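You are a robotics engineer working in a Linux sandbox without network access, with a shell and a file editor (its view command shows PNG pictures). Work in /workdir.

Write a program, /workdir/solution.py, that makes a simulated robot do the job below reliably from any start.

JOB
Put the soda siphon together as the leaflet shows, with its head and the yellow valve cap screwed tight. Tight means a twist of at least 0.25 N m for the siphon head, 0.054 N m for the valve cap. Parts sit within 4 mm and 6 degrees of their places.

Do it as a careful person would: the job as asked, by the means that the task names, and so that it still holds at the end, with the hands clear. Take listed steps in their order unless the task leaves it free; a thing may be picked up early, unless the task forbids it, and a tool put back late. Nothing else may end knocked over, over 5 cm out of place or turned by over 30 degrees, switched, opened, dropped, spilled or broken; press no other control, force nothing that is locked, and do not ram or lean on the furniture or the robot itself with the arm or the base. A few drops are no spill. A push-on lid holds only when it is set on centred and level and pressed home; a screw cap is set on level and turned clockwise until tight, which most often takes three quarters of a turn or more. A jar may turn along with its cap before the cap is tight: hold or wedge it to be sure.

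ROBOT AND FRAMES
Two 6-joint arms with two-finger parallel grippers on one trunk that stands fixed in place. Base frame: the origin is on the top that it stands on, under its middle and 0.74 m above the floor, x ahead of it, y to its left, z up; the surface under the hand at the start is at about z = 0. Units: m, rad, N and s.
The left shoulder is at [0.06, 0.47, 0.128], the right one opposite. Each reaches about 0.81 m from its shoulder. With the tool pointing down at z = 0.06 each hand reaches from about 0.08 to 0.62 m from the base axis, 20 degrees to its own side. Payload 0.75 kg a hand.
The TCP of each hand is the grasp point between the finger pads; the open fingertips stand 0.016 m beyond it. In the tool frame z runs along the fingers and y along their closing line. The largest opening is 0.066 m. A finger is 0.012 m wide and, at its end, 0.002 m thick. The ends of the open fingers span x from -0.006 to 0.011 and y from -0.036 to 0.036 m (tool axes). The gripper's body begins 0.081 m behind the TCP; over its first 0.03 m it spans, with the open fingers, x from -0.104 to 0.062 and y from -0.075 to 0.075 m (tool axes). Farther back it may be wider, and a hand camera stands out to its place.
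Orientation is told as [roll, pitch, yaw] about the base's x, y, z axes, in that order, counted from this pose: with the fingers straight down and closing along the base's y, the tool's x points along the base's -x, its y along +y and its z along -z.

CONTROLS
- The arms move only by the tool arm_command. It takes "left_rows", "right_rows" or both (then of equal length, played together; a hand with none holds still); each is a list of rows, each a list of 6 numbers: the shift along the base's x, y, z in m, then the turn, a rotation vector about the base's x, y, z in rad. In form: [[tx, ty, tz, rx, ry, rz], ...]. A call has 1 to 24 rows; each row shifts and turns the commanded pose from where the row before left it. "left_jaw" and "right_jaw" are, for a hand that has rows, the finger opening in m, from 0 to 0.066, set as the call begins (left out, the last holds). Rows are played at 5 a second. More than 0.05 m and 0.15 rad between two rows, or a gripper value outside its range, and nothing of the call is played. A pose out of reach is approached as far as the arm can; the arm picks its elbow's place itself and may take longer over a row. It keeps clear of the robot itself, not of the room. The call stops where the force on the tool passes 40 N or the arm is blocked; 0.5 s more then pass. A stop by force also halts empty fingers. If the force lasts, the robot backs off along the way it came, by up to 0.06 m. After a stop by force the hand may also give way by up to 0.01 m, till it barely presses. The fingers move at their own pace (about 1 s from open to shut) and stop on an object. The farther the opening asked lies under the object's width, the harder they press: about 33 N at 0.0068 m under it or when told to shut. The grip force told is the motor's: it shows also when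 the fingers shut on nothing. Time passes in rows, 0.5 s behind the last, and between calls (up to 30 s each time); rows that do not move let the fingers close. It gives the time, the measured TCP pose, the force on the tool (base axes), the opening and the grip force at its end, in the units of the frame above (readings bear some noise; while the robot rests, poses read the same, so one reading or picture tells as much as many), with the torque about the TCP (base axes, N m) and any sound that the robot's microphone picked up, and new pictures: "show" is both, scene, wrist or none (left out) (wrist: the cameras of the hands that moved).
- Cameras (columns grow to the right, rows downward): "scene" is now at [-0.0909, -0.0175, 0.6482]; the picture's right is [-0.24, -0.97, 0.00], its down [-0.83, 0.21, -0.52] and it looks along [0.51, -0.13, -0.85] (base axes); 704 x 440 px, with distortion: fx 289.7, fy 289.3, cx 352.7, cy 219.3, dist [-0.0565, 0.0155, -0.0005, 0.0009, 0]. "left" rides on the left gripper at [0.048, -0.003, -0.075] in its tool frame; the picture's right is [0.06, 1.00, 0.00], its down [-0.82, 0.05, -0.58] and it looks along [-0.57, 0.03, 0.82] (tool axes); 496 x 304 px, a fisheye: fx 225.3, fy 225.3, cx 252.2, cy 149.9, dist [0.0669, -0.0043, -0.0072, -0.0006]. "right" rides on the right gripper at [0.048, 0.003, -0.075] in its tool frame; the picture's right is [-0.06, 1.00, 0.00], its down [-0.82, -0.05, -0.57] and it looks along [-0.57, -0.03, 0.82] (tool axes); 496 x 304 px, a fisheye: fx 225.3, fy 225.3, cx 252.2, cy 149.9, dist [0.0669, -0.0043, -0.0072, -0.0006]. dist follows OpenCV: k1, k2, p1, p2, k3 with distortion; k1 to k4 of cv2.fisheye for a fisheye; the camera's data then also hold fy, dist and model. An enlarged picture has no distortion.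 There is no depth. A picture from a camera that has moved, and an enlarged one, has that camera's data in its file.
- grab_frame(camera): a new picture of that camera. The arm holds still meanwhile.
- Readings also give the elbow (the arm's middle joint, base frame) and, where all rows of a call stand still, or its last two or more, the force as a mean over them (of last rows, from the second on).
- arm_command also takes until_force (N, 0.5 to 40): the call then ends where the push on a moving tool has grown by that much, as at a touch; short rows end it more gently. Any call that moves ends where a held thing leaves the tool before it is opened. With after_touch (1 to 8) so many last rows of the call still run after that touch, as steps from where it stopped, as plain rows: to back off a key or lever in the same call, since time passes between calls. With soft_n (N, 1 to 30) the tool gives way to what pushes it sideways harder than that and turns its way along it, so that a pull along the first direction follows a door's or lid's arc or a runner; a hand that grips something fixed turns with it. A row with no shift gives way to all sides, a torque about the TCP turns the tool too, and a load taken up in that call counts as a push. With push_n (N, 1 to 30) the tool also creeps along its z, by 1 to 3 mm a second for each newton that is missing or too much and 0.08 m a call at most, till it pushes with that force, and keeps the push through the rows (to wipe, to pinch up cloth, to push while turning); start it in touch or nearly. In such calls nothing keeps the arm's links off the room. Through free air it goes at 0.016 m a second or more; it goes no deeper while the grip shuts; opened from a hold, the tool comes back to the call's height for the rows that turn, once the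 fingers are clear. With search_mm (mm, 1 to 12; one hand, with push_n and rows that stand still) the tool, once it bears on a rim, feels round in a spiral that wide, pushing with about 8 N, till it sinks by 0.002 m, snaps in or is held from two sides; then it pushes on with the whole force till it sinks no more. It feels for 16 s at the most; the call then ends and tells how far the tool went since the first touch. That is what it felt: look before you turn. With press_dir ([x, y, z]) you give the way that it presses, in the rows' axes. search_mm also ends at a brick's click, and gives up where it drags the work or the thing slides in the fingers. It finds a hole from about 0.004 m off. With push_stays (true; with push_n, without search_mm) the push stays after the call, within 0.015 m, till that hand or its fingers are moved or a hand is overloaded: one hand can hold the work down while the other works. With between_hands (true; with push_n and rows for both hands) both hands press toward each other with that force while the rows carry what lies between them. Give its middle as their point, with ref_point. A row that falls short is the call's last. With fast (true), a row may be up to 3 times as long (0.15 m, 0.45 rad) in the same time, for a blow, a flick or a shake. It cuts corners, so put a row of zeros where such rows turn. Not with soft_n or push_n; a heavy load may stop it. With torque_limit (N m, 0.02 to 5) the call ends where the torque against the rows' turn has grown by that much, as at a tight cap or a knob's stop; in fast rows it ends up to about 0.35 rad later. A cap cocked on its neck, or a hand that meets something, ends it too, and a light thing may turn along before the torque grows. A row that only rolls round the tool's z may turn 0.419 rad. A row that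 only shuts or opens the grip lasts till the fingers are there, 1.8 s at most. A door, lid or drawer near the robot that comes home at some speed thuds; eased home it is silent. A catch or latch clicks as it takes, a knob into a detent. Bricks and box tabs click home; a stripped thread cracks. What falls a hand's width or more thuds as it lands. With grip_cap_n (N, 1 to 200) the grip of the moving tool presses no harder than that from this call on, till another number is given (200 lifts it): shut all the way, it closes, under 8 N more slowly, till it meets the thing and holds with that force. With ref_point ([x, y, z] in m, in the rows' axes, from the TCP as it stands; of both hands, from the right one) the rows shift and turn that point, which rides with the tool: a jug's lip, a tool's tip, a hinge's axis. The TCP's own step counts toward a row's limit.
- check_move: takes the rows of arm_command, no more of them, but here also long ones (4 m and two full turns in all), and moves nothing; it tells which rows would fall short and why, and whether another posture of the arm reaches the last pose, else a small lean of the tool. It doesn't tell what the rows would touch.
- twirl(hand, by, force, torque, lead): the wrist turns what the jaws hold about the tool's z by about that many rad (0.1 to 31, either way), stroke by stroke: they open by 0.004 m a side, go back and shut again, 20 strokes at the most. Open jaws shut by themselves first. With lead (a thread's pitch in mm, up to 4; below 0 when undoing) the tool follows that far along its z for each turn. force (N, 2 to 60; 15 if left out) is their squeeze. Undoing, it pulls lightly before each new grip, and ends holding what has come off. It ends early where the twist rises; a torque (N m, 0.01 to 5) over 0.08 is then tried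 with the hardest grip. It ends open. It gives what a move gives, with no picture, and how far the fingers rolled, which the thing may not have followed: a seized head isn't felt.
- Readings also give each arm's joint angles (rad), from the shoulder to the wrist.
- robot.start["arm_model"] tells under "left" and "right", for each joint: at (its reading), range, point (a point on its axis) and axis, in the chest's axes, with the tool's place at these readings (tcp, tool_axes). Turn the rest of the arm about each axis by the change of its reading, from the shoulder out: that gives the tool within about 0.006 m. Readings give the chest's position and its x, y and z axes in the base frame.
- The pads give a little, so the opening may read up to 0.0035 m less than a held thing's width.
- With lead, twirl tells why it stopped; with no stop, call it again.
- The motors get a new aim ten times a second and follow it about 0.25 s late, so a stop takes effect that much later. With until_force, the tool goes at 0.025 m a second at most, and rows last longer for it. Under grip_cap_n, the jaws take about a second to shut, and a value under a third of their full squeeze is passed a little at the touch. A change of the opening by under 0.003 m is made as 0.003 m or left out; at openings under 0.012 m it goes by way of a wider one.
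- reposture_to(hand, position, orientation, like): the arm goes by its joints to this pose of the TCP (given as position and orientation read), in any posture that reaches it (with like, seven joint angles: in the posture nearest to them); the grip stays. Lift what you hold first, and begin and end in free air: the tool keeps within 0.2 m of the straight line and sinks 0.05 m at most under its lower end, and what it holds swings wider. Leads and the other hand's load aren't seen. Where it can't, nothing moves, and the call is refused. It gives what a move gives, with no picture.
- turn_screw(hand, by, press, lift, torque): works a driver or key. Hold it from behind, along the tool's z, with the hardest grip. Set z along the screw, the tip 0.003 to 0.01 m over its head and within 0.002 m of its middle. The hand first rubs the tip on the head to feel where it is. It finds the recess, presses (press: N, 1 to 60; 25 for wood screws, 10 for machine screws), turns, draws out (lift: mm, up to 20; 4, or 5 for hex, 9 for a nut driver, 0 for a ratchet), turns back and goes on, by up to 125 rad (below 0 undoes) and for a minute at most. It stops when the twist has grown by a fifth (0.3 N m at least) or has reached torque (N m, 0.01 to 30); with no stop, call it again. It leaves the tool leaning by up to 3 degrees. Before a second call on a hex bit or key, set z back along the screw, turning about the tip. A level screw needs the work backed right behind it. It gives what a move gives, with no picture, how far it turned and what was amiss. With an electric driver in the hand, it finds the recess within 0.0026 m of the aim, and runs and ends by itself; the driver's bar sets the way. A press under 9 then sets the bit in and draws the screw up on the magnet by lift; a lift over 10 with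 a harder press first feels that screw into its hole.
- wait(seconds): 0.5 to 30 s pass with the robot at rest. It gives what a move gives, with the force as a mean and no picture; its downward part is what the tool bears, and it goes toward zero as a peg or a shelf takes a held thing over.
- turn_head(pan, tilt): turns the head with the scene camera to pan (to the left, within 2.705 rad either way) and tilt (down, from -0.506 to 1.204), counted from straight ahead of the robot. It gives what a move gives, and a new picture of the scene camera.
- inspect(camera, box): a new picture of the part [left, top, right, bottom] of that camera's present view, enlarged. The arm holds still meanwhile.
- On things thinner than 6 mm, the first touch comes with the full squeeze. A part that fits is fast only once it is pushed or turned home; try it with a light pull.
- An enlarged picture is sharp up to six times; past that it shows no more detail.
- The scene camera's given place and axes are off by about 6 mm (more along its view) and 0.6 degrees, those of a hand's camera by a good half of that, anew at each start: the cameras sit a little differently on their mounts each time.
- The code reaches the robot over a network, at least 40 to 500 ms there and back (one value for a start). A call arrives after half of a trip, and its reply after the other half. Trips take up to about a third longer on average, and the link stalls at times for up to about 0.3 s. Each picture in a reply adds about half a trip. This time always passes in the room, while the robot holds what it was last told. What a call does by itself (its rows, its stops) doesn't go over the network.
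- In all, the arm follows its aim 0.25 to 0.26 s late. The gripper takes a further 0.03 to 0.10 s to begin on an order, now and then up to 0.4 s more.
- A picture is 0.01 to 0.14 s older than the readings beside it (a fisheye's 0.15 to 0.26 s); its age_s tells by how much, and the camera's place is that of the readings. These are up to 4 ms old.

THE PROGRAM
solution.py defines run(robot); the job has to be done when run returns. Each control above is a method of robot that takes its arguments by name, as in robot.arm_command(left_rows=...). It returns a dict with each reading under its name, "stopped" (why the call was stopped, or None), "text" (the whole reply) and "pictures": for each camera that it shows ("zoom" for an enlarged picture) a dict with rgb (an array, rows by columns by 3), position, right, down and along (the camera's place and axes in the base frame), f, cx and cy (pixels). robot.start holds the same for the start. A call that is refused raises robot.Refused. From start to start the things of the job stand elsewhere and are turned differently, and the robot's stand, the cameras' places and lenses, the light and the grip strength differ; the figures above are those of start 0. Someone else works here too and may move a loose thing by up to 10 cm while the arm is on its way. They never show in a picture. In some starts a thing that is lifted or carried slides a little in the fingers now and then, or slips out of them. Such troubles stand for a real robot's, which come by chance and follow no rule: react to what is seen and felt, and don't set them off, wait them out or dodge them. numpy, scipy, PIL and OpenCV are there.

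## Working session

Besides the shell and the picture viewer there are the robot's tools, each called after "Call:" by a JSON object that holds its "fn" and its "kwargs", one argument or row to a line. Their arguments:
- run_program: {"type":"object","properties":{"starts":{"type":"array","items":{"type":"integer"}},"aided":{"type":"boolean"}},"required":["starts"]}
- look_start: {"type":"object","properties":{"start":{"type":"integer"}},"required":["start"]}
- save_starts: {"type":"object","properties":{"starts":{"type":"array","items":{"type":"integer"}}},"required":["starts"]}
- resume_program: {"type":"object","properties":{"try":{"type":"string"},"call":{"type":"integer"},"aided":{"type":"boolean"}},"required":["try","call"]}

Start 0 reads:
time: 0.0
left_position: [0.3004, 0.4703, 0.3257]
left_orientation: [-0.002, 0.009, -0.002]
left_force: [-0.9, 0.7, 1.0]
left_wrist_torque: [0.0, 0.02, 0.0]
left_grip_width: 0.066
left_gripper_force: 0.2
left_joint angles: [-0.002, -0.335, 0.0, 1.587, 0.002, 1.901, -0.003]
left_elbow: [0.017, 0.47, 0.4311]
right_position: [0.2955, -0.2964, 0.3545]
right_orientation: [-0.005, 0.004, 0.003]
right_force: [-0.4, 0.2, 0.0]
right_wrist_torque: [-0.03, 0.03, -0.02]
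right_grip_width: 0.066
right_gripper_force: 0.2
right_joint angles: [0.637, -0.133, 0.0, 1.288, -0.002, 1.993, 0.632]
right_elbow: [0.0761, -0.458, 0.4331]
chest position: [0.0001, -0.0001, 0.128]
chest axes: [[1.0, 0.0, 0.0], [0.0, 1.0, 0.0], [0.0, 0.0, 1.0]]
head pan, tilt: [-0.248, 1.023]
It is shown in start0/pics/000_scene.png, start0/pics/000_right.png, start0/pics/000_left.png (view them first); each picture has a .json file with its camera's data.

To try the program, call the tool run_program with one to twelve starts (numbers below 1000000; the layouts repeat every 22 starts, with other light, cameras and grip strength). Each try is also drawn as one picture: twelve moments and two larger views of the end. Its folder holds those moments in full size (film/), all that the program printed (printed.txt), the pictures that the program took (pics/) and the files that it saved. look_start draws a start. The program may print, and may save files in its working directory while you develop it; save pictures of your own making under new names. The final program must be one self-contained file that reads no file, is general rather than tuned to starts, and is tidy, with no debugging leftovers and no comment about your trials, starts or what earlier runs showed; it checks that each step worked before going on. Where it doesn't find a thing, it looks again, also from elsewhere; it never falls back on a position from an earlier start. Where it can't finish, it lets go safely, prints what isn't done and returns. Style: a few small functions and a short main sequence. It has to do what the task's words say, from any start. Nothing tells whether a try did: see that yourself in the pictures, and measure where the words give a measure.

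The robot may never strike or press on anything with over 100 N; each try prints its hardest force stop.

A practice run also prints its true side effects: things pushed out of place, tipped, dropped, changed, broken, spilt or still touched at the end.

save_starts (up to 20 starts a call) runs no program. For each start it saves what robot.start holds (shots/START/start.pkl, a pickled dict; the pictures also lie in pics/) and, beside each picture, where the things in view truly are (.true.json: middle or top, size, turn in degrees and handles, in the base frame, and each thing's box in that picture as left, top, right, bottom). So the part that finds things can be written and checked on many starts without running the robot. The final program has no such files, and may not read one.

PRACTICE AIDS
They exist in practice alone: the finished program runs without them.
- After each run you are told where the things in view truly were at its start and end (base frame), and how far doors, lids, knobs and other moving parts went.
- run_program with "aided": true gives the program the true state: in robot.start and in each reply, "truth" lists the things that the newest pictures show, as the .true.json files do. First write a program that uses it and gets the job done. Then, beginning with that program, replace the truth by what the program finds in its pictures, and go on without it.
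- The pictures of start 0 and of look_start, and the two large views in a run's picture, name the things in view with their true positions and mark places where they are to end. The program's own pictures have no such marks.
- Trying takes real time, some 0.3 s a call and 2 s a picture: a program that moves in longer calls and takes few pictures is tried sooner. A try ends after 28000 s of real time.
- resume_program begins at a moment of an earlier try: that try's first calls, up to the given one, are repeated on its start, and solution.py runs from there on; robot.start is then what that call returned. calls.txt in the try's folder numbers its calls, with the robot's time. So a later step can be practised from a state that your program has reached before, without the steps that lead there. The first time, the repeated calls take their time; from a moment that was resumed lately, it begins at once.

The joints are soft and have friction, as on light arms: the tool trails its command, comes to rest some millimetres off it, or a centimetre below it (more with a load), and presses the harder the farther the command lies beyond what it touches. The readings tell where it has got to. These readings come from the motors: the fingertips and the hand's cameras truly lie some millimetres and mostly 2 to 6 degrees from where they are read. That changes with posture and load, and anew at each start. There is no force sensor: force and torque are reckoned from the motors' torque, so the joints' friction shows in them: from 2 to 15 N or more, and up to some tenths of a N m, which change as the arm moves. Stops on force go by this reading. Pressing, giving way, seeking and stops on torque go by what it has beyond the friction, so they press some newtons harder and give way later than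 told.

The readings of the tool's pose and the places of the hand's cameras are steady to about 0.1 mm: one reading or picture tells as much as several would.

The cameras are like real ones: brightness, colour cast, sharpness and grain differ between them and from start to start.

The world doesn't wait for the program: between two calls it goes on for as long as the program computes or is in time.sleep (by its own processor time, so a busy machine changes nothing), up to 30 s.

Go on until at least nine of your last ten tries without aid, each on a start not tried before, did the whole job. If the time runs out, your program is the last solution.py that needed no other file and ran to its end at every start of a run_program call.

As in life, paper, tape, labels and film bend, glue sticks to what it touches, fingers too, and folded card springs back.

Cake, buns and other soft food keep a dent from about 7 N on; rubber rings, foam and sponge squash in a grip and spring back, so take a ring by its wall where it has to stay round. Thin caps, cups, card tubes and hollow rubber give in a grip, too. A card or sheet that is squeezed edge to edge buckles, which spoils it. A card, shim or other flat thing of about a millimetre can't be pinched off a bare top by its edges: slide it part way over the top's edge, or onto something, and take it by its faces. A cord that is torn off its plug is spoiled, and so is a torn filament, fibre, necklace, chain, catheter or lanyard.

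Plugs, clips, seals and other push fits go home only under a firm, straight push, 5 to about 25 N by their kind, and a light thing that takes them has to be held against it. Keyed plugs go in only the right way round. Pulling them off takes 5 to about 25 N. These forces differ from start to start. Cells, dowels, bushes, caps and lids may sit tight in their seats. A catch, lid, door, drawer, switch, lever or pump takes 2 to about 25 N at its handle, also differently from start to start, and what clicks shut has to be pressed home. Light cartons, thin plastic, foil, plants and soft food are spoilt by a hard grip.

```bash
cd /workdir; ls -laR . | head -50; nproc; free -g; python3 -c "import sys, numpy, scipy, cv2; print(sys.version, numpy.__version__, scipy.__version__, cv2.__version__)"
```

```text
.:
total 16
drwxr-xr-x  4 agent agent 4096 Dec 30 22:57 .
drwxr-xr-x 22 root  root  4096 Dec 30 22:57 ..
drwxr-xr-x  2 agent agent 4096 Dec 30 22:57 pics
drwxr-xr-x  3 agent agent 4096 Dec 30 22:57 start0

./pics:
total 8
drwxr-xr-x 2 agent agent 4096 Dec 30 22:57 .
drwxr-xr-x 4 agent agent 4096 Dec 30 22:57 ..

./start0:
total 12
drwxr-xr-x 3 agent agent 4096 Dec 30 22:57 .
drwxr-xr-x 4 agent agent 4096 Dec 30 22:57 ..
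drwxr-xr-x 2 agent agent 4096 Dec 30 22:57 pics

./start0/pics:
total 820
drwxr-xr-x 2 agent agent   4096 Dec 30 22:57 .
drwxr-xr-x 3 agent agent   4096 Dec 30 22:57 ..
-rw-r--r-- 1 agent agent    276 Jan  1  1970 000_left.json
-rw-r--r-- 1 agent agent 190155 Jan  1  1970 000_left.png
-rw-r--r-- 1 agent agent    276 Jan  1  1970 000_right.json
-rw-r--r-- 1 agent agent 198038 Jan  1  1970 000_right.png
-rw-r--r-- 1 agent agent    279 Jan  1  1970 000_scene.json
-rw-r--r-- 1 agent agent 424065 Jan  1  1970 000_scene.png
2
               total        used        free      shared  buff/cache   available
Mem:               3           0           3           0           0           3
Swap:              0           0           0
3.13.15 (main, Aug  5 2026, 12:25:43) [GCC 15.3.0] 2.3.5 1.16.1 4.12.0
```

View /workdir/start0/pics/000_scene.png

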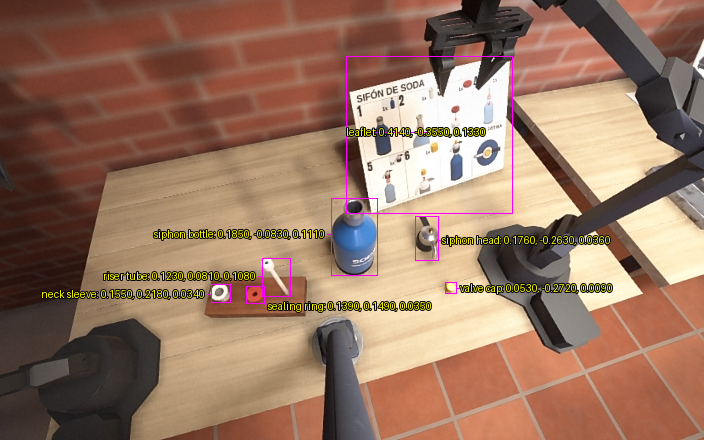

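View /workdir/start0/pics/000_right.png

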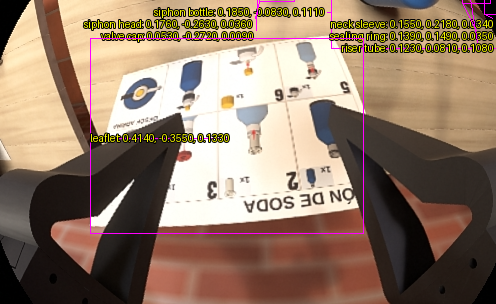

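View /workdir/start0/pics/000_left.png

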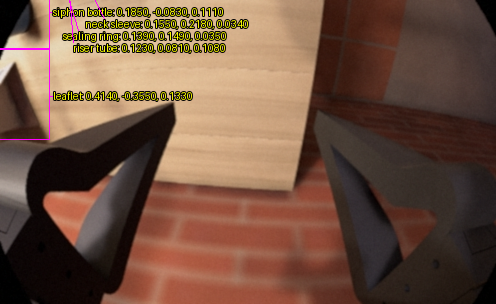

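Call:
{"fn": "save_starts", "kwargs": {
  "starts": [0,1,2,3,4,5,6,7,8,9,10,11]
}}

```text
shots/0: start.pkl, pics/000_scene.true.json, pics/000_right.true.json, pics/000_left.true.json
shots/1: start.pkl, pics/000_scene.true.json, pics/000_right.true.json, pics/000_left.true.json
shots/2: start.pkl, pics/000_scene.true.json, pics/000_right.true.json, pics/000_left.true.json
shots/3: start.pkl, pics/000_scene.true.json, pics/000_right.true.json, pics/000_left.true.json
shots/4: start.pkl, pics/000_scene.true.json, pics/000_right.true.json, pics/000_left.true.json
shots/5: start.pkl, pics/000_scene.true.json, pics/000_right.true.json, pics/000_left.true.json
shots/6: start.pkl, pics/000_scene.true.json, pics/000_right.true.json, pics/000_left.true.json
shots/7: start.pkl, pics/000_scene.true.json, pics/000_right.true.json, pics/000_left.true.json
shots/8: start.pkl, pics/000_scene.true.json, pics/000_right.true.json, pics/000_left.true.json
shots/9: start.pkl, pics/000_scene.true.json, pics/000_right.true.json, pics/000_left.true.json
shots/10: start.pkl, pics/000_scene.true.json, pics/000_right.true.json, pics/000_left.true.json
shots/11: start.pkl, pics/000_scene.true.json, pics/000_right.true.json, pics/000_left.true.json
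```

```bash
cd /workdir; cat start0/pics/*.json; ls -R shots | head -40
```

```text
{"position": [0.2532, 0.4674, 0.4011], "right": [-0.0569, 0.9983, -0.0015], "down": [0.8206, 0.0476, 0.5694], "along": [0.5687, 0.0312, -0.822], "f": 225.3, "cx": 252.2, "cy": 149.9, "fy": 225.3, "dist": [0.0669, -0.0043, -0.0072, -0.0006], "model": "fisheye", "age_s": 0.184}{"position": [0.249, -0.2933, 0.4294], "right": [0.0573, 0.9983, -0.0063], "down": [0.8182, -0.0433, 0.5734], "along": [0.5722, -0.038, -0.8192], "f": 225.3, "cx": 252.2, "cy": 149.9, "fy": 225.3, "dist": [0.0669, -0.0043, -0.0072, -0.0006], "model": "fisheye", "age_s": 0.24}{"position": [-0.0909, -0.0175, 0.6482], "right": [-0.2449, -0.9696, 0.0], "down": [-0.8274, 0.209, -0.5213], "along": [0.5054, -0.1276, -0.8534], "f": 289.7, "cx": 352.7, "cy": 219.3, "fy": 289.3, "dist": [-0.0565, 0.0155, -0.0005, 0.0009, 0], "model": "radial", "age_s": 0.044}shots:
0
1
10
11
2
3
4
5
6
7
8
9

shots/0:
pics
start.pkl

shots/0/pics:
000_left.json
000_left.png
000_left.true.json
000_right.json
000_right.png
000_right.true.json
000_scene.json
000_scene.png
000_scene.true.json

shots/1:
pics
start.pkl

shots/1/pics:
000_left.json
000_left.png
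000_left.true.json
000_right.json
000_right.png
000_right.true.json
```

Call:
{"fn": "save_starts", "kwargs": {
  "starts": [12,13,14,15,16,17,18,19,20,21]
}}

```text
shots/12: start.pkl, pics/000_scene.true.json, pics/000_right.true.json, pics/000_left.true.json
shots/13: start.pkl, pics/000_scene.true.json, pics/000_right.true.json, pics/000_left.true.json
shots/14: start.pkl, pics/000_scene.true.json, pics/000_right.true.json, pics/000_left.true.json
shots/15: start.pkl, pics/000_scene.true.json, pics/000_right.true.json, pics/000_left.true.json
shots/16: start.pkl, pics/000_scene.true.json, pics/000_right.true.json, pics/000_left.true.json
shots/17: start.pkl, pics/000_scene.true.json, pics/000_right.true.json, pics/000_left.true.json
shots/18: start.pkl, pics/000_scene.true.json, pics/000_right.true.json, pics/000_left.true.json
shots/19: start.pkl, pics/000_scene.true.json, pics/000_right.true.json, pics/000_left.true.json
shots/20: start.pkl, pics/000_scene.true.json, pics/000_right.true.json, pics/000_left.true.json
shots/21: start.pkl, pics/000_scene.true.json, pics/000_right.true.json, pics/000_left.true.json
```

```bash
cd /workdir; cat shots/0/pics/000_scene.true.json; echo; python3 -c "
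import pickle,pprint
s=pickle.load(open('shots/0/start.pkl','rb'))
for k,v in s.items():
    if k=='pictures':
        for c,p in v.items(): print(c,{a:(b.shape if a=='rgb' else b) for a,b in p.items()})
    else: print(k,':',v)
"
```

```text
{"time_s": 0.0, "things": [{"name": "siphon bottle", "centre": [0.185, -0.083, 0.111], "size": [0.093, 0.093, 0.222], "yaw": -69.0, "tilt": 0, "foot_top_z": [0.0, 0.222], "box": [331, 198, 377, 275]}, {"name": "neck sleeve", "centre": [0.155, 0.218, 0.034], "size": [0.035, 0.035, 0.055], "yaw": -103.0, "tilt": 0, "foot_top_z": [0.006, 0.061], "box": [211, 284, 230, 302]}, {"name": "sealing ring", "centre": [0.139, 0.149, 0.035], "size": [0.035, 0.035, 0.014], "yaw": -103.0, "tilt": 0, "foot_top_z": [0.028, 0.042], "box": [246, 286, 264, 303]}, {"name": "riser tube", "centre": [0.123, 0.081, 0.108], "size": [0.018, 0.018, 0.204], "yaw": -103.0, "tilt": 0, "foot_top_z": [0.006, 0.21], "box": [262, 258, 290, 296]}, {"name": "siphon head", "centre": [0.176, -0.263, 0.036], "size": [0.05, 0.115, 0.071], "yaw": -95.0, "tilt": 0, "foot_top_z": [0.0, 0.071], "box": [415, 216, 438, 260]}, {"name": "valve cap", "centre": [0.053, -0.272, 0.009], "size": [0.02, 0.02, 0.018], "yaw": -116.0, "tilt": 0, "foot_top_z": [0.0, 0.018], "box": [445, 282, 456, 293]}, {"name": "leaflet", "centre": [0.414, -0.355, 0.133], "size": [0.42, 0.193, 0.265], "yaw": -83.0, "tilt": 0, "foot_top_z": [0.0, 0.265], "box": [346, 56, 512, 213]}]}
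stopped : None
text : time: 0.0
left_position: [0.3004, 0.4703, 0.3257]
left_orientation: [-0.002, 0.009, -0.002]
left_force: [-0.9, 0.7, 1.0]
left_wrist_torque: [0.0, 0.02, 0.0]
left_grip_width: 0.066
left_gripper_force: 0.2
left_joint angles: [-0.002, -0.335, 0.0, 1.587, 0.002, 1.901, -0.003]
left_elbow: [0.017, 0.47, 0.4311]
right_position: [0.2955, -0.2964, 0.3545]
right_orientation: [-0.005, 0.004, 0.003]
right_force: [-0.4, 0.2, 0.0]
right_wrist_torque: [-0.03, 0.03, -0.02]
right_grip_width: 0.066
right_gripper_force: 0.2
right_joint angles: [0.637, -0.133, 0.0, 1.288, -0.002, 1.993, 0.632]
right_elbow: [0.0761, -0.458, 0.4331]
chest position: [0.0001, -0.0001, 0.128]
chest axes: [[1.0, 0.0, 0.0], [0.0, 1.0, 0.0], [0.0, 0.0, 1.0]]
head pan, tilt: [-0.248, 1.023]
time : 0.0
left_position : [0.3004, 0.4703, 0.3257]
left_orientation : [-0.002, 0.009, -0.002]
left_force : [-0.9, 0.7, 1.0]
left_wrist_torque : [0.0, 0.02, 0.0]
left_grip_width : 0.066
left_gripper_force : 0.2
left_joint angles : [-0.002, -0.335, 0.0, 1.587, 0.002, 1.901, -0.003]
left_elbow : [0.017, 0.47, 0.4311]
right_position : [0.2955, -0.2964, 0.3545]
right_orientation : [-0.005, 0.004, 0.003]
right_force : [-0.4, 0.2, 0.0]
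right_wrist_torque : [-0.03, 0.03, -0.02]
right_grip_width : 0.066
right_gripper_force : 0.2
right_joint angles : [0.637, -0.133, 0.0, 1.288, -0.002, 1.993, 0.632]
right_elbow : [0.0761, -0.458, 0.4331]
chest position : [0.0001, -0.0001, 0.128]
chest axes : [[1.0, 0.0, 0.0], [0.0, 1.0, 0.0], [0.0, 0.0, 1.0]]
head pan, tilt : [-0.248, 1.023]
scene {'position': array([-0.0909, -0.0175,  0.6482]), 'right': array([-0.2449, -0.9696,  0.    ]), 'down': array([-0.8274,  0.209 , -0.5213]), 'along': array([ 0.5054, -0.1276, -0.8534]), 'f': 289.7, 'cx': 352.7, 'cy': 219.3, 'fy': 289.3, 'dist': array([-0.0565,  0.0155, -0.0005,  0.0009,  0.    ]), 'model': 'radial', 'age_s': 0.044, 'rgb': (440, 704, 3)}
right {'position': array([ 0.249 , -0.2933,  0.4294]), 'right': array([ 0.0573,  0.9983, -0.0063]), 'down': array([ 0.8182, -0.0433,  0.5734]), 'along': array([ 0.5722, -0.038 , -0.8192]), 'f': 225.3, 'cx': 252.2, 'cy': 149.9, 'fy': 225.3, 'dist': array([ 0.0669, -0.0043, -0.0072, -0.0006]), 'model': 'fisheye', 'age_s': 0.24, 'rgb': (304, 496, 3)}
left {'position': array([0.2532, 0.4674, 0.4011]), 'right': array([-0.0569,  0.9983, -0.0015]), 'down': array([0.8206, 0.0476, 0.5694]), 'along': array([ 0.5687,  0.0312, -0.822 ]), 'f': 225.3, 'cx': 252.2, 'cy': 149.9, 'fy': 225.3, 'dist': array([ 0.0669, -0.0043, -0.0072, -0.0006]), 'model': 'fisheye', 'age_s': 0.184, 'rgb': (304, 496, 3)}
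arm_model : {'left': {'at': [-0.00175, -0.33545, 0.0, 1.58563, 0.00157, 1.90031, -0.00436], 'range': [[-3.05433, 3.05433], [-1.81514, 1.22173], [0.0, 0.0], [0.03491, 3.10669], [-3.05433, 3.05433], [-1.8326, 2.19911], [-3.05433, 3.05433]], 'point': [[0.06, 0.47, -0.048], [0.06, 0.47, 0.0], [0.06, 0.47, 0.0], [0.0174, 0.4699, 0.3029], [0.2073, 0.4703, 0.366], [0.3022, 0.4704, 0.3975], [0.3012, 0.4703, 0.2927]], 'axis': [[0.0, 0.0, -1.0], [-0.0017, 1.0, 0.0], [0.0, 0.0, 0.0], [-0.0017, 1.0, 0.0], [-0.949, -0.0017, -0.3152], [-0.0013, 1.0, -0.0015], [0.0088, 0.0015, 1.0]], 'slides': [False, False, False, False, False, False, False], 'tcp': [0.3005, 0.4701, 0.1977], 'tool_axes': [[-1.0, 0.0023, 0.008], [0.0023, 1.0, -0.0015], [-0.008, -0.0015, -1.0]]}, 'right': {'at': [0.63652, -0.13212, 0.0, 1.28788, -0.00209, 1.99317, 0.63146], 'range': [[-3.05433, 3.05433], [-1.81514, 1.22173], [0.0, 0.0], [0.03491, 3.10669], [-3.05433, 3.05433], [-1.8326, 2.19911], [-3.05433, 3.05433]], 'point': [[0.06, -0.47, -0.048], [0.06, -0.47, 0.0], [0.06, -0.47, 0.0], [0.0757, -0.4584, 0.3053], [0.2228, -0.3496, 0.3859], [0.2964, -0.2952, 0.4263], [0.2959, -0.2958, 0.3215]], 'axis': [[0.0, 0.0, 1.0], [-0.5944, 0.8041, 0.0], [0.0, 0.0, 0.0], [-0.5944, 0.8041, 0.0], [0.7358, 0.5439, 0.4033], [-0.5937, 0.8047, -0.002], [-0.0046, -0.0059, -1.0]], 'slides': [False, False, False, False, False, False, False], 'tcp': [0.2956, -0.2964, 0.2265], 'tool_axes': [[-1.0, -0.0035, 0.0038], [-0.0035, 1.0, -0.0058], [-0.0038, -0.0059, -1.0]]}}
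```

```bash
cd /workdir; python3 -c "
import json,pickle
for i in range(22):
    t=json.load(open(f'shots/{i}/pics/000_scene.true.json'))
    s=pickle.load(open(f'shots/{i}/start.pkl','rb'))
    print(i, 'L',s['left_position'],'R',s['right_position'],s['head pan, tilt'], s['chest position'], s['arm_model']['left']['point'][0], s['pictures']['scene']['position'])
    for o in t['things']:
        print('   ',o['name'],o['centre'],o['size'],o['yaw'],o['tilt'],o['foot_top_z'], {k:v for k,v in o.items() if k not in ('name','centre','size','yaw','tilt','foot_top_z','box')})
"
python3 -c "
from PIL import Image
import os
os.makedirs('/workdir/v',exist_ok=True)
for g in range(4):
    W=Image.new('RGB',(704*2,440*3))
    for k in range(6):
        i=g*6+k
        if i>21: break
        W.paste(Image.open(f'/workdir/shots/{i}/pics/000_scene.png'),((k%2)*704,(k//2)*440))
    W.save(f'/workdir/v/m{g}.png')
"
```

```text
0 L [0.3004, 0.4703, 0.3257] R [0.2955, -0.2964, 0.3545] [-0.248, 1.023] [0.0001, -0.0001, 0.128] [0.06, 0.47, -0.048] [-0.0909 -0.0175  0.6482]
    siphon bottle [0.185, -0.083, 0.111] [0.093, 0.093, 0.222] -69.0 0 [0.0, 0.222] {}
    neck sleeve [0.155, 0.218, 0.034] [0.035, 0.035, 0.055] -103.0 0 [0.006, 0.061] {}
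    sealing ring [0.139, 0.149, 0.035] [0.035, 0.035, 0.014] -103.0 0 [0.028, 0.042] {}
    riser tube [0.123, 0.081, 0.108] [0.018, 0.018, 0.204] -103.0 0 [0.006, 0.21] {}
    siphon head [0.176, -0.263, 0.036] [0.05, 0.115, 0.071] -95.0 0 [0.0, 0.071] {}
    valve cap [0.053, -0.272, 0.009] [0.02, 0.02, 0.018] -116.0 0 [0.0, 0.018] {}
    leaflet [0.414, -0.355, 0.133] [0.42, 0.193, 0.265] -83.0 0 [0.0, 0.265] {}
1 L [0.2805, 0.0744, 0.2972] R [0.3079, -0.1753, 0.2977] [0.298, 1.136] [-0.0, -0.0001, 0.128] [0.06, 0.47, -0.048] [-0.0998  0.0185  0.6406]
    siphon bottle [0.185, -0.062, 0.111] [0.093, 0.093, 0.222] -73.0 0 [0.0, 0.222] {}
    neck sleeve [0.275, 0.202, 0.034] [0.035, 0.035, 0.055] -108.0 0 [0.006, 0.061] {}
    sealing ring [0.253, 0.136, 0.035] [0.035, 0.035, 0.014] -108.0 0 [0.028, 0.042] {}
    riser tube [0.231, 0.069, 0.108] [0.018, 0.018, 0.204] -108.0 0 [0.006, 0.21] {}
    siphon head [0.033, -0.127, 0.036] [0.05, 0.115, 0.071] -62.0 0 [0.0, 0.071] {}
    valve cap [0.144, -0.235, 0.009] [0.02, 0.02, 0.018] -66.0 0 [0.0, 0.018] {}
    drying block [0.253, 0.136, 0.017] [0.21, 0.08, 0.034] -108.0 0 [0.0, 0.034] {}
    leaflet [0.374, -0.405, 0.133] [0.42, 0.193, 0.265] -70.0 0 [0.0, 0.265] {}
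2 L [0.3008, 0.4701, 0.3323] R [0.2767, -0.2214, 0.3341] [0.052, 1.134] [0.0001, -0.0002, 0.1281] [0.06, 0.47, -0.048] [-0.097   0.0034  0.6406]
    siphon bottle [0.155, -0.049, 0.111] [0.093, 0.093, 0.222] -59.0 0 [0.0, 0.222] {}
    neck sleeve [0.254, 0.256, 0.034] [0.035, 0.035, 0.055] -123.0 0 [0.006, 0.061] {}
    sealing ring [0.216, 0.197, 0.035] [0.035, 0.035, 0.014] -123.0 0 [0.028, 0.042] {}
    riser tube [0.178, 0.138, 0.108] [0.018, 0.018, 0.204] -123.0 0 [0.006, 0.21] {}
    siphon head [0.152, -0.272, 0.036] [0.05, 0.115, 0.071] -101.0 0 [0.0, 0.071] {}
    valve cap [0.121, -0.339, 0.009] [0.02, 0.02, 0.018] -64.0 0 [0.0, 0.018] {}
    leaflet [0.404, -0.397, 0.133] [0.42, 0.193, 0.265] -111.0 0 [0.0, 0.265] {}
    drying block [0.216, 0.197, 0.017] [0.21, 0.08, 0.034] -123.0 0 [0.0, 0.034] {}
3 L [0.2852, 0.0556, 0.2962] R [0.3035, -0.183, 0.2977] [-0.236, 1.091] [-0.0001, -0.0001, 0.128] [0.06, 0.47, -0.048] [-0.0954 -0.0155  0.6435]
    siphon bottle [0.163, -0.055, 0.111] [0.093, 0.093, 0.222] -79.0 0 [0.0, 0.222] {}
    neck sleeve [0.212, 0.254, 0.034] [0.035, 0.035, 0.055] -98.0 0 [0.006, 0.061] {}
    sealing ring [0.202, 0.185, 0.035] [0.035, 0.035, 0.014] -98.0 0 [0.028, 0.042] {}
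    riser tube [0.192, 0.116, 0.108] [0.018, 0.018, 0.204] -98.0 0 [0.006, 0.21] {}
    siphon head [0.164, -0.209, 0.036] [0.05, 0.115, 0.071] -104.0 0 [0.0, 0.071] {}
    valve cap [0.19, -0.327, 0.009] [0.02, 0.02, 0.018] -119.0 0 [0.0, 0.018] {}
    leaflet [0.378, -0.386, 0.133] [0.42, 0.193, 0.265] -99.0 0 [0.0, 0.265] {}
    drying block [0.202, 0.185, 0.017] [0.21, 0.08, 0.034] -98.0 0 [0.0, 0.034] {}
4 L [0.2776, 0.0864, 0.2974] R [0.2584, -0.1313, 0.2976] [-0.18, 1.155] [0.0001, 0.0001, 0.128] [0.06, 0.47, -0.048] [-0.0994 -0.011   0.6394]
    siphon bottle [0.141, -0.037, 0.111] [0.093, 0.093, 0.222] -110.0 0 [0.0, 0.222] {}
    neck sleeve [0.162, 0.261, 0.034] [0.035, 0.035, 0.055] -73.0 0 [0.006, 0.061] {}
    sealing ring [0.182, 0.194, 0.035] [0.035, 0.035, 0.014] -73.0 0 [0.028, 0.042] {}
    riser tube [0.203, 0.127, 0.108] [0.018, 0.018, 0.204] -73.0 0 [0.006, 0.21] {}
    siphon head [0.123, -0.144, 0.036] [0.05, 0.115, 0.071] -84.0 0 [0.0, 0.071] {}
    valve cap [0.017, -0.304, 0.009] [0.02, 0.02, 0.018] -53.0 0 [0.0, 0.018] {}
    drying block [0.182, 0.194, 0.017] [0.21, 0.08, 0.034] -73.0 0 [0.0, 0.034] {}
    leaflet [0.414, -0.347, 0.133] [0.42, 0.193, 0.265] -71.0 0 [0.0, 0.265] {}
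5 L [0.2859, 0.051, 0.2971] R [0.2835, -0.213, 0.2984] [0.112, 1.157] [0.0, -0.0001, 0.1281] [0.06, 0.47, -0.048] [-0.099   0.0068  0.6393]
    siphon bottle [0.198, -0.095, 0.111] [0.093, 0.093, 0.222] -124.0 0 [0.0, 0.222] {}
    neck sleeve [0.135, 0.242, 0.034] [0.035, 0.035, 0.055] -94.0 0 [0.006, 0.061] {}
    sealing ring [0.13, 0.172, 0.035] [0.035, 0.035, 0.014] -94.0 0 [0.028, 0.042] {}
    riser tube [0.126, 0.102, 0.108] [0.018, 0.018, 0.204] -94.0 0 [0.006, 0.21] {}
    siphon head [0.027, -0.153, 0.036] [0.05, 0.115, 0.071] -83.0 0 [0.0, 0.071] {}
    valve cap [0.185, -0.261, 0.009] [0.02, 0.02, 0.018] -126.0 0 [0.0, 0.018] {}
    leaflet [0.41, -0.347, 0.133] [0.42, 0.193, 0.265] -86.0 0 [0.0, 0.265] {}
    drying block [0.13, 0.172, 0.017] [0.21, 0.08, 0.034] -94.0 0 [0.0, 0.034] {}
6 L [0.2868, 0.0498, 0.2982] R [0.2977, -0.1917, 0.3267] [0.197, 1.201] [-0.0, 0.0001, 0.128] [0.06, 0.47, -0.048] [-0.1031  0.0114  0.6367]
    siphon bottle [0.178, -0.054, 0.111] [0.093, 0.093, 0.222] -76.0 0 [0.0, 0.222] {}
    neck sleeve [0.145, 0.258, 0.034] [0.035, 0.035, 0.055] -60.0 0 [0.006, 0.061] {}
    sealing ring [0.181, 0.198, 0.035] [0.035, 0.035, 0.014] -60.0 0 [0.028, 0.042] {}
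    riser tube [0.216, 0.138, 0.108] [0.018, 0.018, 0.204] -60.0 0 [0.006, 0.21] {}
    siphon head [0.147, -0.192, 0.036] [0.05, 0.115, 0.071] -67.0 0 [0.0, 0.071] {}
    valve cap [0.051, -0.318, 0.009] [0.02, 0.02, 0.018] -54.0 0 [0.0, 0.018] {}
    leaflet [0.405, -0.352, 0.133] [0.42, 0.193, 0.265] -87.0 0 [0.0, 0.265] {}
    drying block [0.181, 0.198, 0.017] [0.21, 0.08, 0.034] -60.0 0 [0.0, 0.034] {}
7 L [0.3966, 0.4705, 0.2929] R [0.2916, -0.2014, 0.2984] [-0.072, 1.086] [-0.0, 0.0, 0.1279] [0.06, 0.47, -0.048] [-0.0934 -0.0048  0.6439]
    siphon bottle [0.121, -0.024, 0.111] [0.093, 0.093, 0.222] -115.0 0 [0.0, 0.222] {}
    neck sleeve [0.026, 0.245, 0.034] [0.035, 0.035, 0.055] -99.0 0 [0.006, 0.061] {}
    sealing ring [0.015, 0.176, 0.035] [0.035, 0.035, 0.014] -99.0 0 [0.028, 0.042] {}
    riser tube [0.004, 0.107, 0.108] [0.018, 0.018, 0.204] -99.0 0 [0.006, 0.21] {}
    siphon head [0.076, -0.207, 0.036] [0.05, 0.115, 0.071] -100.0 0 [0.0, 0.071] {}
    valve cap [0.086, -0.272, 0.009] [0.02, 0.02, 0.018] -117.0 0 [0.0, 0.018] {}
    leaflet [0.395, -0.38, 0.133] [0.42, 0.193, 0.265] -76.0 0 [0.0, 0.265] {}
8 L [0.3002, 0.4705, 0.3404] R [0.3332, -0.4293, 0.3442] [-0.394, 1.114] [-0.0001, 0.0, 0.1279] [0.06, 0.47, -0.048] [-0.1003 -0.0249  0.642 ]
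    siphon bottle [0.122, -0.07, 0.111] [0.093, 0.093, 0.222] -63.0 0 [0.0, 0.222] {}
    neck sleeve [0.183, 0.194, 0.034] [0.035, 0.035, 0.055] -113.0 0 [0.006, 0.061] {}
    sealing ring [0.156, 0.13, 0.035] [0.035, 0.035, 0.014] -113.0 0 [0.028, 0.042] {}
    riser tube [0.128, 0.066, 0.108] [0.018, 0.018, 0.204] -113.0 0 [0.006, 0.21] {}
    siphon head [0.031, -0.217, 0.036] [0.05, 0.115, 0.071] -61.0 0 [0.0, 0.071] {}
    valve cap [-0.013, -0.309, 0.009] [0.02, 0.02, 0.018] -82.0 0 [0.0, 0.018] {}
    leaflet [0.322, -0.354, 0.133] [0.42, 0.193, 0.265] -85.0 0 [0.0, 0.265] {}
9 L [0.3965, 0.469, 0.2933] R [0.3306, -0.3955, 0.2988] [0.091, 0.981] [0.0001, -0.0001, 0.1279] [0.06, 0.47, -0.048] [-0.0863  0.0068  0.6512]
    siphon bottle [0.165, -0.108, 0.111] [0.093, 0.093, 0.222] -108.0 0 [0.0, 0.222] {}
    neck sleeve [0.248, 0.162, 0.034] [0.035, 0.035, 0.055] -102.0 0 [0.006, 0.061] {}
    sealing ring [0.233, 0.093, 0.035] [0.035, 0.035, 0.014] -102.0 0 [0.028, 0.042] {}
    riser tube [0.218, 0.025, 0.108] [0.018, 0.018, 0.204] -102.0 0 [0.006, 0.21] {}
    siphon head [0.138, -0.254, 0.036] [0.05, 0.115, 0.071] -87.0 0 [0.0, 0.071] {}
    valve cap [0.073, -0.32, 0.009] [0.02, 0.02, 0.018] -97.0 0 [0.0, 0.018] {}
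    leaflet [0.389, -0.307, 0.133] [0.42, 0.193, 0.265] -91.0 0 [0.0, 0.265] {}
10 L [0.3006, 0.4697, 0.3254] R [0.3223, -0.3859, 0.3285] [-0.469, 1.068] [0.0, -0.0001, 0.128] [0.06, 0.47, -0.048] [-0.0994 -0.0308  0.645 ]
    siphon bottle [0.137, -0.098, 0.111] [0.093, 0.093, 0.222] -84.0 0 [0.0, 0.222] {}
    neck sleeve [0.142, 0.174, 0.034] [0.035, 0.035, 0.055] -82.0 0 [0.006, 0.061] {}
    sealing ring [0.152, 0.104, 0.035] [0.035, 0.035, 0.014] -82.0 0 [0.028, 0.042] {}
    riser tube [0.162, 0.035, 0.108] [0.018, 0.018, 0.204] -82.0 0 [0.006, 0.21] {}
    siphon head [0.021, -0.239, 0.036] [0.05, 0.115, 0.071] -62.0 0 [0.0, 0.071] {}
    valve cap [0.199, -0.371, 0.009] [0.02, 0.02, 0.018] -101.0 0 [0.0, 0.018] {}
    leaflet [0.36, -0.336, 0.133] [0.42, 0.193, 0.265] -79.0 0 [0.0, 0.265] {}
11 L [0.3004, 0.4698, 0.326] R [0.2795, -0.2183, 0.3236] [0.017, 1.075] [-0.0002, 0.0001, 0.1279] [0.06, 0.47, -0.048] [-0.0925  0.0011  0.6445]
    siphon bottle [0.194, -0.068, 0.111] [0.093, 0.093, 0.222] -94.0 0 [0.0, 0.222] {}
    neck sleeve [0.075, 0.234, 0.034] [0.035, 0.035, 0.055] -88.0 0 [0.006, 0.061] {}
    sealing ring [0.077, 0.164, 0.035] [0.035, 0.035, 0.014] -88.0 0 [0.028, 0.042] {}
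    riser tube [0.079, 0.095, 0.108] [0.018, 0.018, 0.204] -88.0 0 [0.006, 0.21] {}
    siphon head [0.132, -0.255, 0.036] [0.05, 0.115, 0.071] -63.0 0 [0.0, 0.071] {}
    valve cap [0.015, -0.207, 0.009] [0.02, 0.02, 0.018] -67.0 0 [0.0, 0.018] {}
    leaflet [0.394, -0.335, 0.133] [0.42, 0.193, 0.265] -92.0 0 [0.0, 0.265] {}
12 L [0.3966, 0.4695, 0.2948] R [0.2795, -0.2188, 0.2981] [-0.049, 1.063] [0.0, 0.0, 0.1281] [0.06, 0.47, -0.048] [-0.0916 -0.0034  0.6454]
    siphon bottle [0.15, -0.047, 0.111] [0.093, 0.093, 0.222] -71.0 0 [0.0, 0.222] {}
    neck sleeve [0.087, 0.264, 0.034] [0.035, 0.035, 0.055] -60.0 0 [0.006, 0.061] {}
    sealing ring [0.122, 0.204, 0.035] [0.035, 0.035, 0.014] -60.0 0 [0.028, 0.042] {}
    riser tube [0.157, 0.143, 0.108] [0.018, 0.018, 0.204] -60.0 0 [0.006, 0.21] {}
    siphon head [0.08, -0.24, 0.036] [0.05, 0.115, 0.071] -61.0 0 [0.0, 0.071] {}
    valve cap [-0.03, -0.291, 0.009] [0.02, 0.02, 0.018] -69.0 0 [0.0, 0.018] {}
    leaflet [0.381, -0.34, 0.133] [0.42, 0.193, 0.265] -96.0 0 [0.0, 0.265] {}
13 L [0.2678, 0.1123, 0.297] R [0.2577, -0.1328, 0.298] [-0.089, 1.196] [0.0001, -0.0001, 0.1282] [0.06, 0.47, -0.048] [-0.1018 -0.0052  0.637 ]
    siphon bottle [0.204, -0.001, 0.111] [0.093, 0.093, 0.222] -122.0 0 [0.0, 0.222] {}
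    neck sleeve [0.159, 0.25, 0.034] [0.035, 0.035, 0.055] -127.0 0 [0.006, 0.061] {}
    sealing ring [0.116, 0.195, 0.035] [0.035, 0.035, 0.014] -127.0 0 [0.028, 0.042] {}
    riser tube [0.074, 0.139, 0.108] [0.018, 0.018, 0.204] -127.0 0 [0.006, 0.21] {}
    siphon head [0.185, -0.209, 0.036] [0.05, 0.115, 0.071] -50.0 0 [0.0, 0.071] {}
    valve cap [0.119, -0.331, 0.009] [0.02, 0.02, 0.018] -61.0 0 [0.0, 0.018] {}
    leaflet [0.394, -0.349, 0.133] [0.42, 0.193, 0.265] -80.0 0 [0.0, 0.265] {}
    drying block [0.116, 0.195, 0.017] [0.21, 0.08, 0.034] -127.0 0 [0.0, 0.034] {}
14 L [0.3973, 0.4696, 0.2939] R [0.3539, -0.3588, 0.2988] [-0.093, 1.082] [0.0002, 0.0001, 0.128] [0.06, 0.47, -0.048] [-0.0932 -0.0062  0.6441]
    siphon bottle [0.118, -0.08, 0.111] [0.093, 0.093, 0.222] -74.0 0 [0.0, 0.222] {}
    neck sleeve [0.213, 0.255, 0.034] [0.035, 0.035, 0.055] -120.0 0 [0.006, 0.061] {}
    sealing ring [0.178, 0.195, 0.035] [0.035, 0.035, 0.014] -120.0 0 [0.028, 0.042] {}
    riser tube [0.143, 0.134, 0.108] [0.018, 0.018, 0.204] -120.0 0 [0.006, 0.21] {}
    siphon head [0.102, -0.209, 0.036] [0.05, 0.115, 0.071] -97.0 0 [0.0, 0.071] {}
    valve cap [0.126, -0.345, 0.009] [0.02, 0.02, 0.018] -55.0 0 [0.0, 0.018] {}
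    leaflet [0.39, -0.359, 0.133] [0.42, 0.193, 0.265] -73.0 0 [0.0, 0.265] {}
15 L [0.3971, 0.4708, 0.2948] R [0.291, -0.2026, 0.298] [-0.124, 1.166] [-0.0001, -0.0001, 0.1281] [0.06, 0.47, -0.048] [-0.0996 -0.0076  0.6388]
    siphon bottle [0.151, -0.053, 0.111] [0.093, 0.093, 0.222] -114.0 0 [0.0, 0.222] {}
    neck sleeve [0.088, 0.228, 0.034] [0.035, 0.035, 0.055] -95.0 0 [0.006, 0.061] {}
    sealing ring [0.082, 0.158, 0.035] [0.035, 0.035, 0.014] -95.0 0 [0.028, 0.042] {}
    riser tube [0.077, 0.088, 0.108] [0.018, 0.018, 0.204] -95.0 0 [0.006, 0.21] {}
    siphon head [0.101, -0.192, 0.036] [0.05, 0.115, 0.071] -53.0 0 [0.0, 0.071] {}
    valve cap [0.074, -0.293, 0.009] [0.02, 0.02, 0.018] -82.0 0 [0.0, 0.018] {}
    leaflet [0.362, -0.427, 0.133] [0.42, 0.193, 0.265] -72.0 0 [0.0, 0.265] {}
16 L [0.3005, 0.4698, 0.3276] R [0.2935, -0.2989, 0.3304] [-0.264, 1.201] [-0.0001, 0.0001, 0.1278] [0.06, 0.47, -0.048] [-0.1039 -0.0151  0.6367]
    siphon bottle [0.132, -0.056, 0.111] [0.093, 0.093, 0.222] -75.0 0 [0.0, 0.222] {}
    neck sleeve [0.045, 0.24, 0.034] [0.035, 0.035, 0.055] -74.0 0 [0.006, 0.061] {}
    sealing ring [0.064, 0.172, 0.035] [0.035, 0.035, 0.014] -74.0 0 [0.028, 0.042] {}
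    riser tube [0.083, 0.105, 0.108] [0.018, 0.018, 0.204] -74.0 0 [0.006, 0.21] {}
    siphon head [0.101, -0.232, 0.036] [0.05, 0.115, 0.071] -90.0 0 [0.0, 0.071] {}
    valve cap [0.167, -0.288, 0.009] [0.02, 0.02, 0.018] -71.0 0 [0.0, 0.018] {}
    leaflet [0.369, -0.426, 0.133] [0.42, 0.193, 0.265] -95.0 0 [0.0, 0.265] {}
17 L [0.3005, 0.47, 0.3257] R [0.3491, -0.4531, 0.3215] [-0.309, 1.047] [-0.0001, -0.0002, 0.128] [0.06, 0.47, -0.048] [-0.0938 -0.0212  0.6465]
    siphon bottle [0.175, -0.082, 0.111] [0.093, 0.093, 0.222] -68.0 0 [0.0, 0.222] {}
    neck sleeve [0.18, 0.2, 0.034] [0.035, 0.035, 0.055] -123.0 0 [0.006, 0.061] {}
    sealing ring [0.142, 0.141, 0.035] [0.035, 0.035, 0.014] -123.0 0 [0.028, 0.042] {}
    riser tube [0.105, 0.082, 0.108] [0.018, 0.018, 0.204] -123.0 0 [0.006, 0.21] {}
    siphon head [0.122, -0.254, 0.036] [0.05, 0.115, 0.071] -51.0 0 [0.0, 0.071] {}
    valve cap [0.002, -0.32, 0.009] [0.02, 0.02, 0.018] -56.0 0 [0.0, 0.018] {}
    leaflet [0.317, -0.394, 0.133] [0.42, 0.193, 0.265] -87.0 0 [0.0, 0.265] {}
18 L [0.2865, 0.0489, 0.2961] R [0.2967, -0.1935, 0.3214] [-0.372, 1.147] [0.0001, 0.0001, 0.128] [0.06, 0.47, -0.048] [-0.102  -0.0226  0.64  ]
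    siphon bottle [0.172, -0.06, 0.111] [0.093, 0.093, 0.222] -90.0 0 [0.0, 0.222] {}
    neck sleeve [0.241, 0.256, 0.034] [0.035, 0.035, 0.055] -84.0 0 [0.006, 0.061] {}
    sealing ring [0.249, 0.186, 0.035] [0.035, 0.035, 0.014] -84.0 0 [0.028, 0.042] {}
    riser tube [0.256, 0.116, 0.108] [0.018, 0.018, 0.204] -84.0 0 [0.006, 0.21] {}
    siphon head [0.078, -0.185, 0.036] [0.05, 0.115, 0.071] -80.0 0 [0.0, 0.071] {}
    valve cap [0.155, -0.383, 0.009] [0.02, 0.02, 0.018] -83.0 0 [0.0, 0.018] {}
    drying block [0.249, 0.186, 0.017] [0.21, 0.08, 0.034] -84.0 0 [0.0, 0.034] {}
    leaflet [0.359, -0.438, 0.133] [0.42, 0.193, 0.265] -104.0 0 [0.0, 0.265] {}
19 L [0.2819, 0.0697, 0.2969] R [0.298, -0.191, 0.2983] [0.127, 1.045] [-0.0001, -0.0, 0.1279] [0.06, 0.47, -0.048] [-0.0909  0.0089  0.6466]
    siphon bottle [0.164, -0.066, 0.111] [0.093, 0.093, 0.222] -103.0 0 [0.0, 0.222] {}
    neck sleeve [0.205, 0.242, 0.034] [0.035, 0.035, 0.055] -75.0 0 [0.006, 0.061] {}
    sealing ring [0.224, 0.174, 0.035] [0.035, 0.035, 0.014] -75.0 0 [0.028, 0.042] {}
    riser tube [0.242, 0.107, 0.108] [0.018, 0.018, 0.204] -75.0 0 [0.006, 0.21] {}
    siphon head [0.194, -0.217, 0.036] [0.05, 0.115, 0.071] -32.0 0 [0.0, 0.071] {}
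    valve cap [0.105, -0.276, 0.009] [0.02, 0.02, 0.018] -91.0 0 [0.0, 0.018] {}
    drying block [0.224, 0.174, 0.017] [0.21, 0.08, 0.034] -75.0 0 [0.0, 0.034] {}
    leaflet [0.4, -0.414, 0.133] [0.42, 0.193, 0.265] -102.0 0 [0.0, 0.265] {}
20 L [0.397, 0.4696, 0.292] R [0.3163, -0.2745, 0.2985] [-0.19, 1.182] [-0.0001, -0.0001, 0.1278] [0.06, 0.47, -0.048] [-0.1016 -0.0112  0.6378]
    siphon bottle [0.173, -0.117, 0.111] [0.093, 0.093, 0.222] -77.0 0 [0.0, 0.222] {}
    neck sleeve [0.176, 0.264, 0.034] [0.035, 0.035, 0.055] -57.0 0 [0.006, 0.061] {}
    sealing ring [0.215, 0.205, 0.035] [0.035, 0.035, 0.014] -57.0 0 [0.028, 0.042] {}
    riser tube [0.253, 0.146, 0.108] [0.018, 0.018, 0.204] -57.0 0 [0.006, 0.21] {}
    siphon head [0.152, -0.244, 0.036] [0.05, 0.115, 0.071] -80.0 0 [0.0, 0.071] {}
    valve cap [0.007, -0.28, 0.009] [0.02, 0.02, 0.018] -57.0 0 [0.0, 0.018] {}
    leaflet [0.364, -0.376, 0.133] [0.42, 0.193, 0.265] -91.0 0 [0.0, 0.265] {}
    drying block [0.215, 0.205, 0.017] [0.21, 0.08, 0.034] -57.0 0 [0.0, 0.034] {}
21 L [0.2723, 0.0996, 0.2968] R [0.2657, -0.1171, 0.2972] [0.089, 1.103] [0.0001, -0.0001, 0.128] [0.06, 0.47, -0.048] [-0.0947  0.0058  0.6427]
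    siphon bottle [0.134, 0.002, 0.111] [0.093, 0.093, 0.222] -110.0 0 [0.0, 0.222] {}
    neck sleeve [0.076, 0.261, 0.034] [0.035, 0.035, 0.055] -61.0 0 [0.006, 0.061] {}
    sealing ring [0.109, 0.199, 0.035] [0.035, 0.035, 0.014] -61.0 0 [0.028, 0.042] {}
    riser tube [0.143, 0.138, 0.108] [0.018, 0.018, 0.204] -61.0 0 [0.006, 0.21] {}
    siphon head [0.088, -0.197, 0.036] [0.05, 0.115, 0.071] -41.0 0 [0.0, 0.071] {}
    valve cap [0.011, -0.287, 0.009] [0.02, 0.02, 0.018] -129.0 0 [0.0, 0.018] {}
    drying block [0.109, 0.199, 0.017] [0.21, 0.08, 0.034] -61.0 0 [0.0, 0.034] {}
    leaflet [0.401, -0.361, 0.133] [0.42, 0.193, 0.265] -87.0 0 [0.0, 0.265] {}
```

View /workdir/v/m0.png

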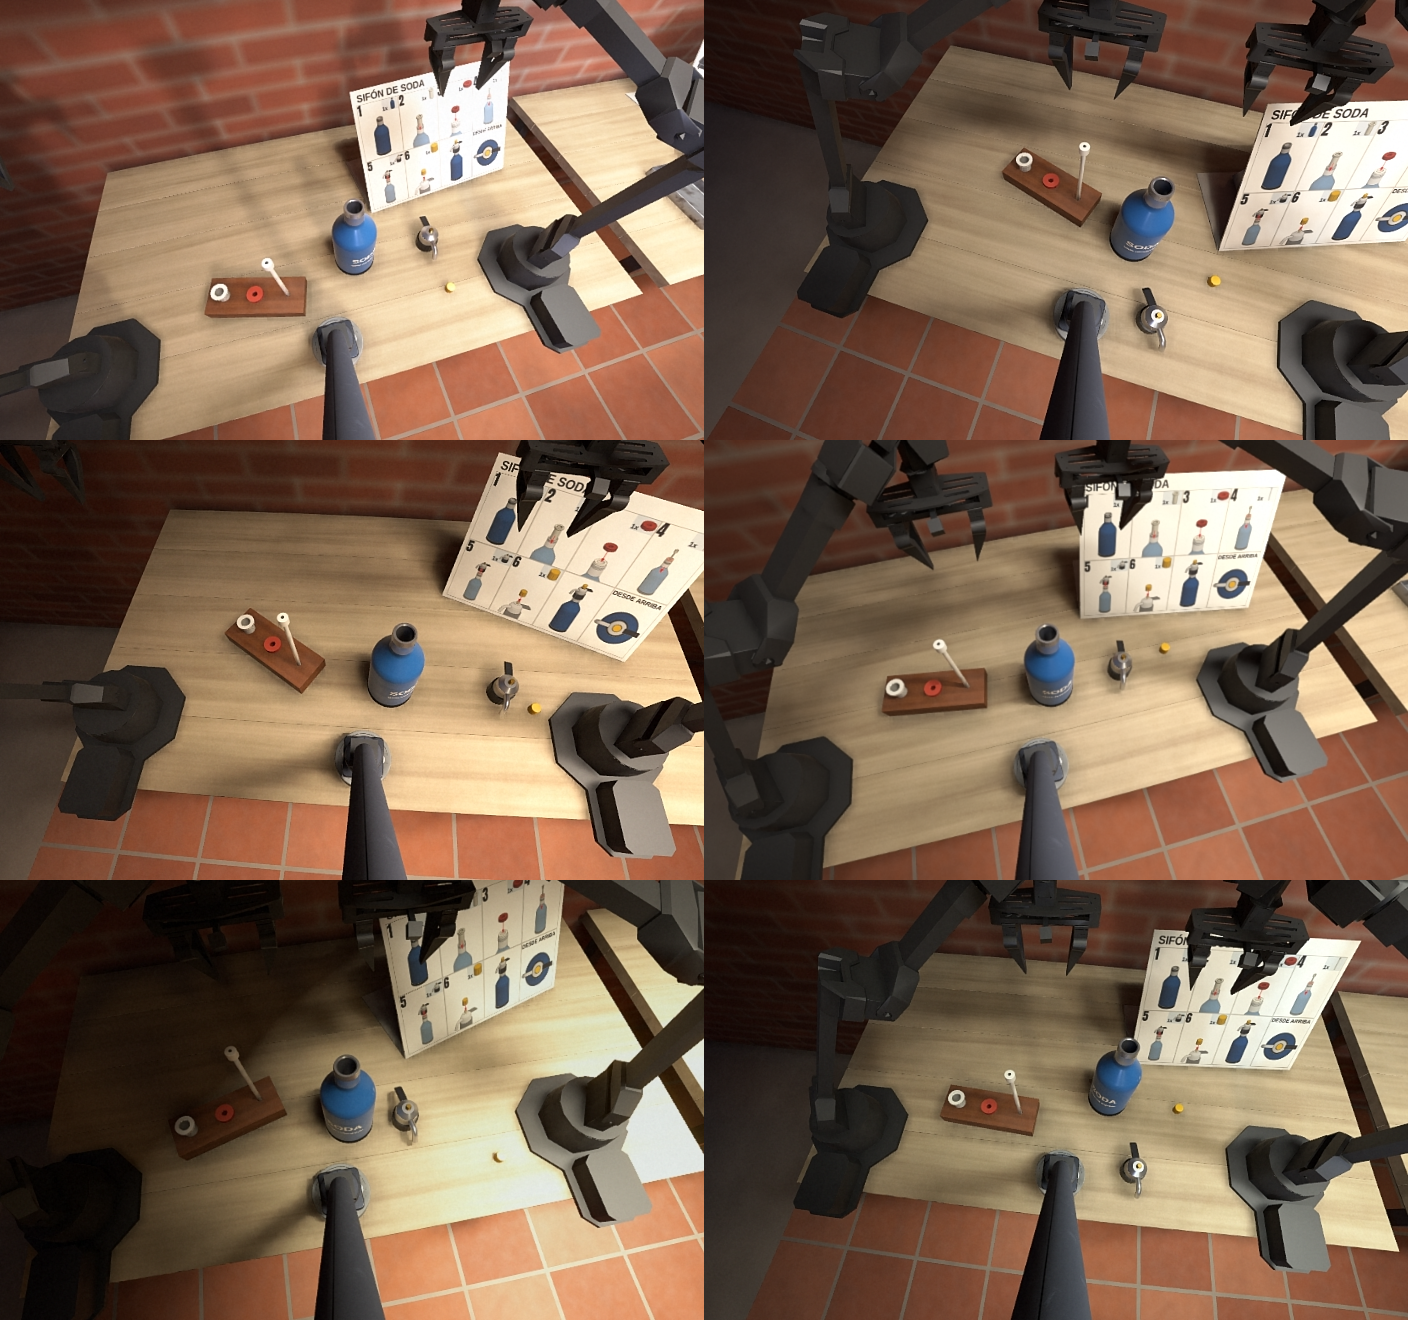

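```bash
cd /workdir; cat > solution.py <<'EOF'
import numpy as np
def run(robot):
    s = robot.start
    print(s.get('truth'))
    r = robot.arm_command(right_rows=[[0,-0.03,0.015,0,0,0]]*8)
    print(r['text'])
    r = robot.grab_frame(camera='scene')
    print(r['text'])
    for box in ([375,25,585,185],[378,45,488,115],[478,40,585,115],[376,110,486,180],[470,105,575,175],
                [170,190,290,280],[172,225,252,275],[215,190,275,260],[310,175,390,275],[320,175,370,215],[385,190,475,255]):
        r = robot.inspect(camera='scene', box=box)
        print(box, {k:(v.shape if k=='rgb' else v) for k,v in r['pictures']['zoom'].items()})
EOF
```

```text
(no output)
```

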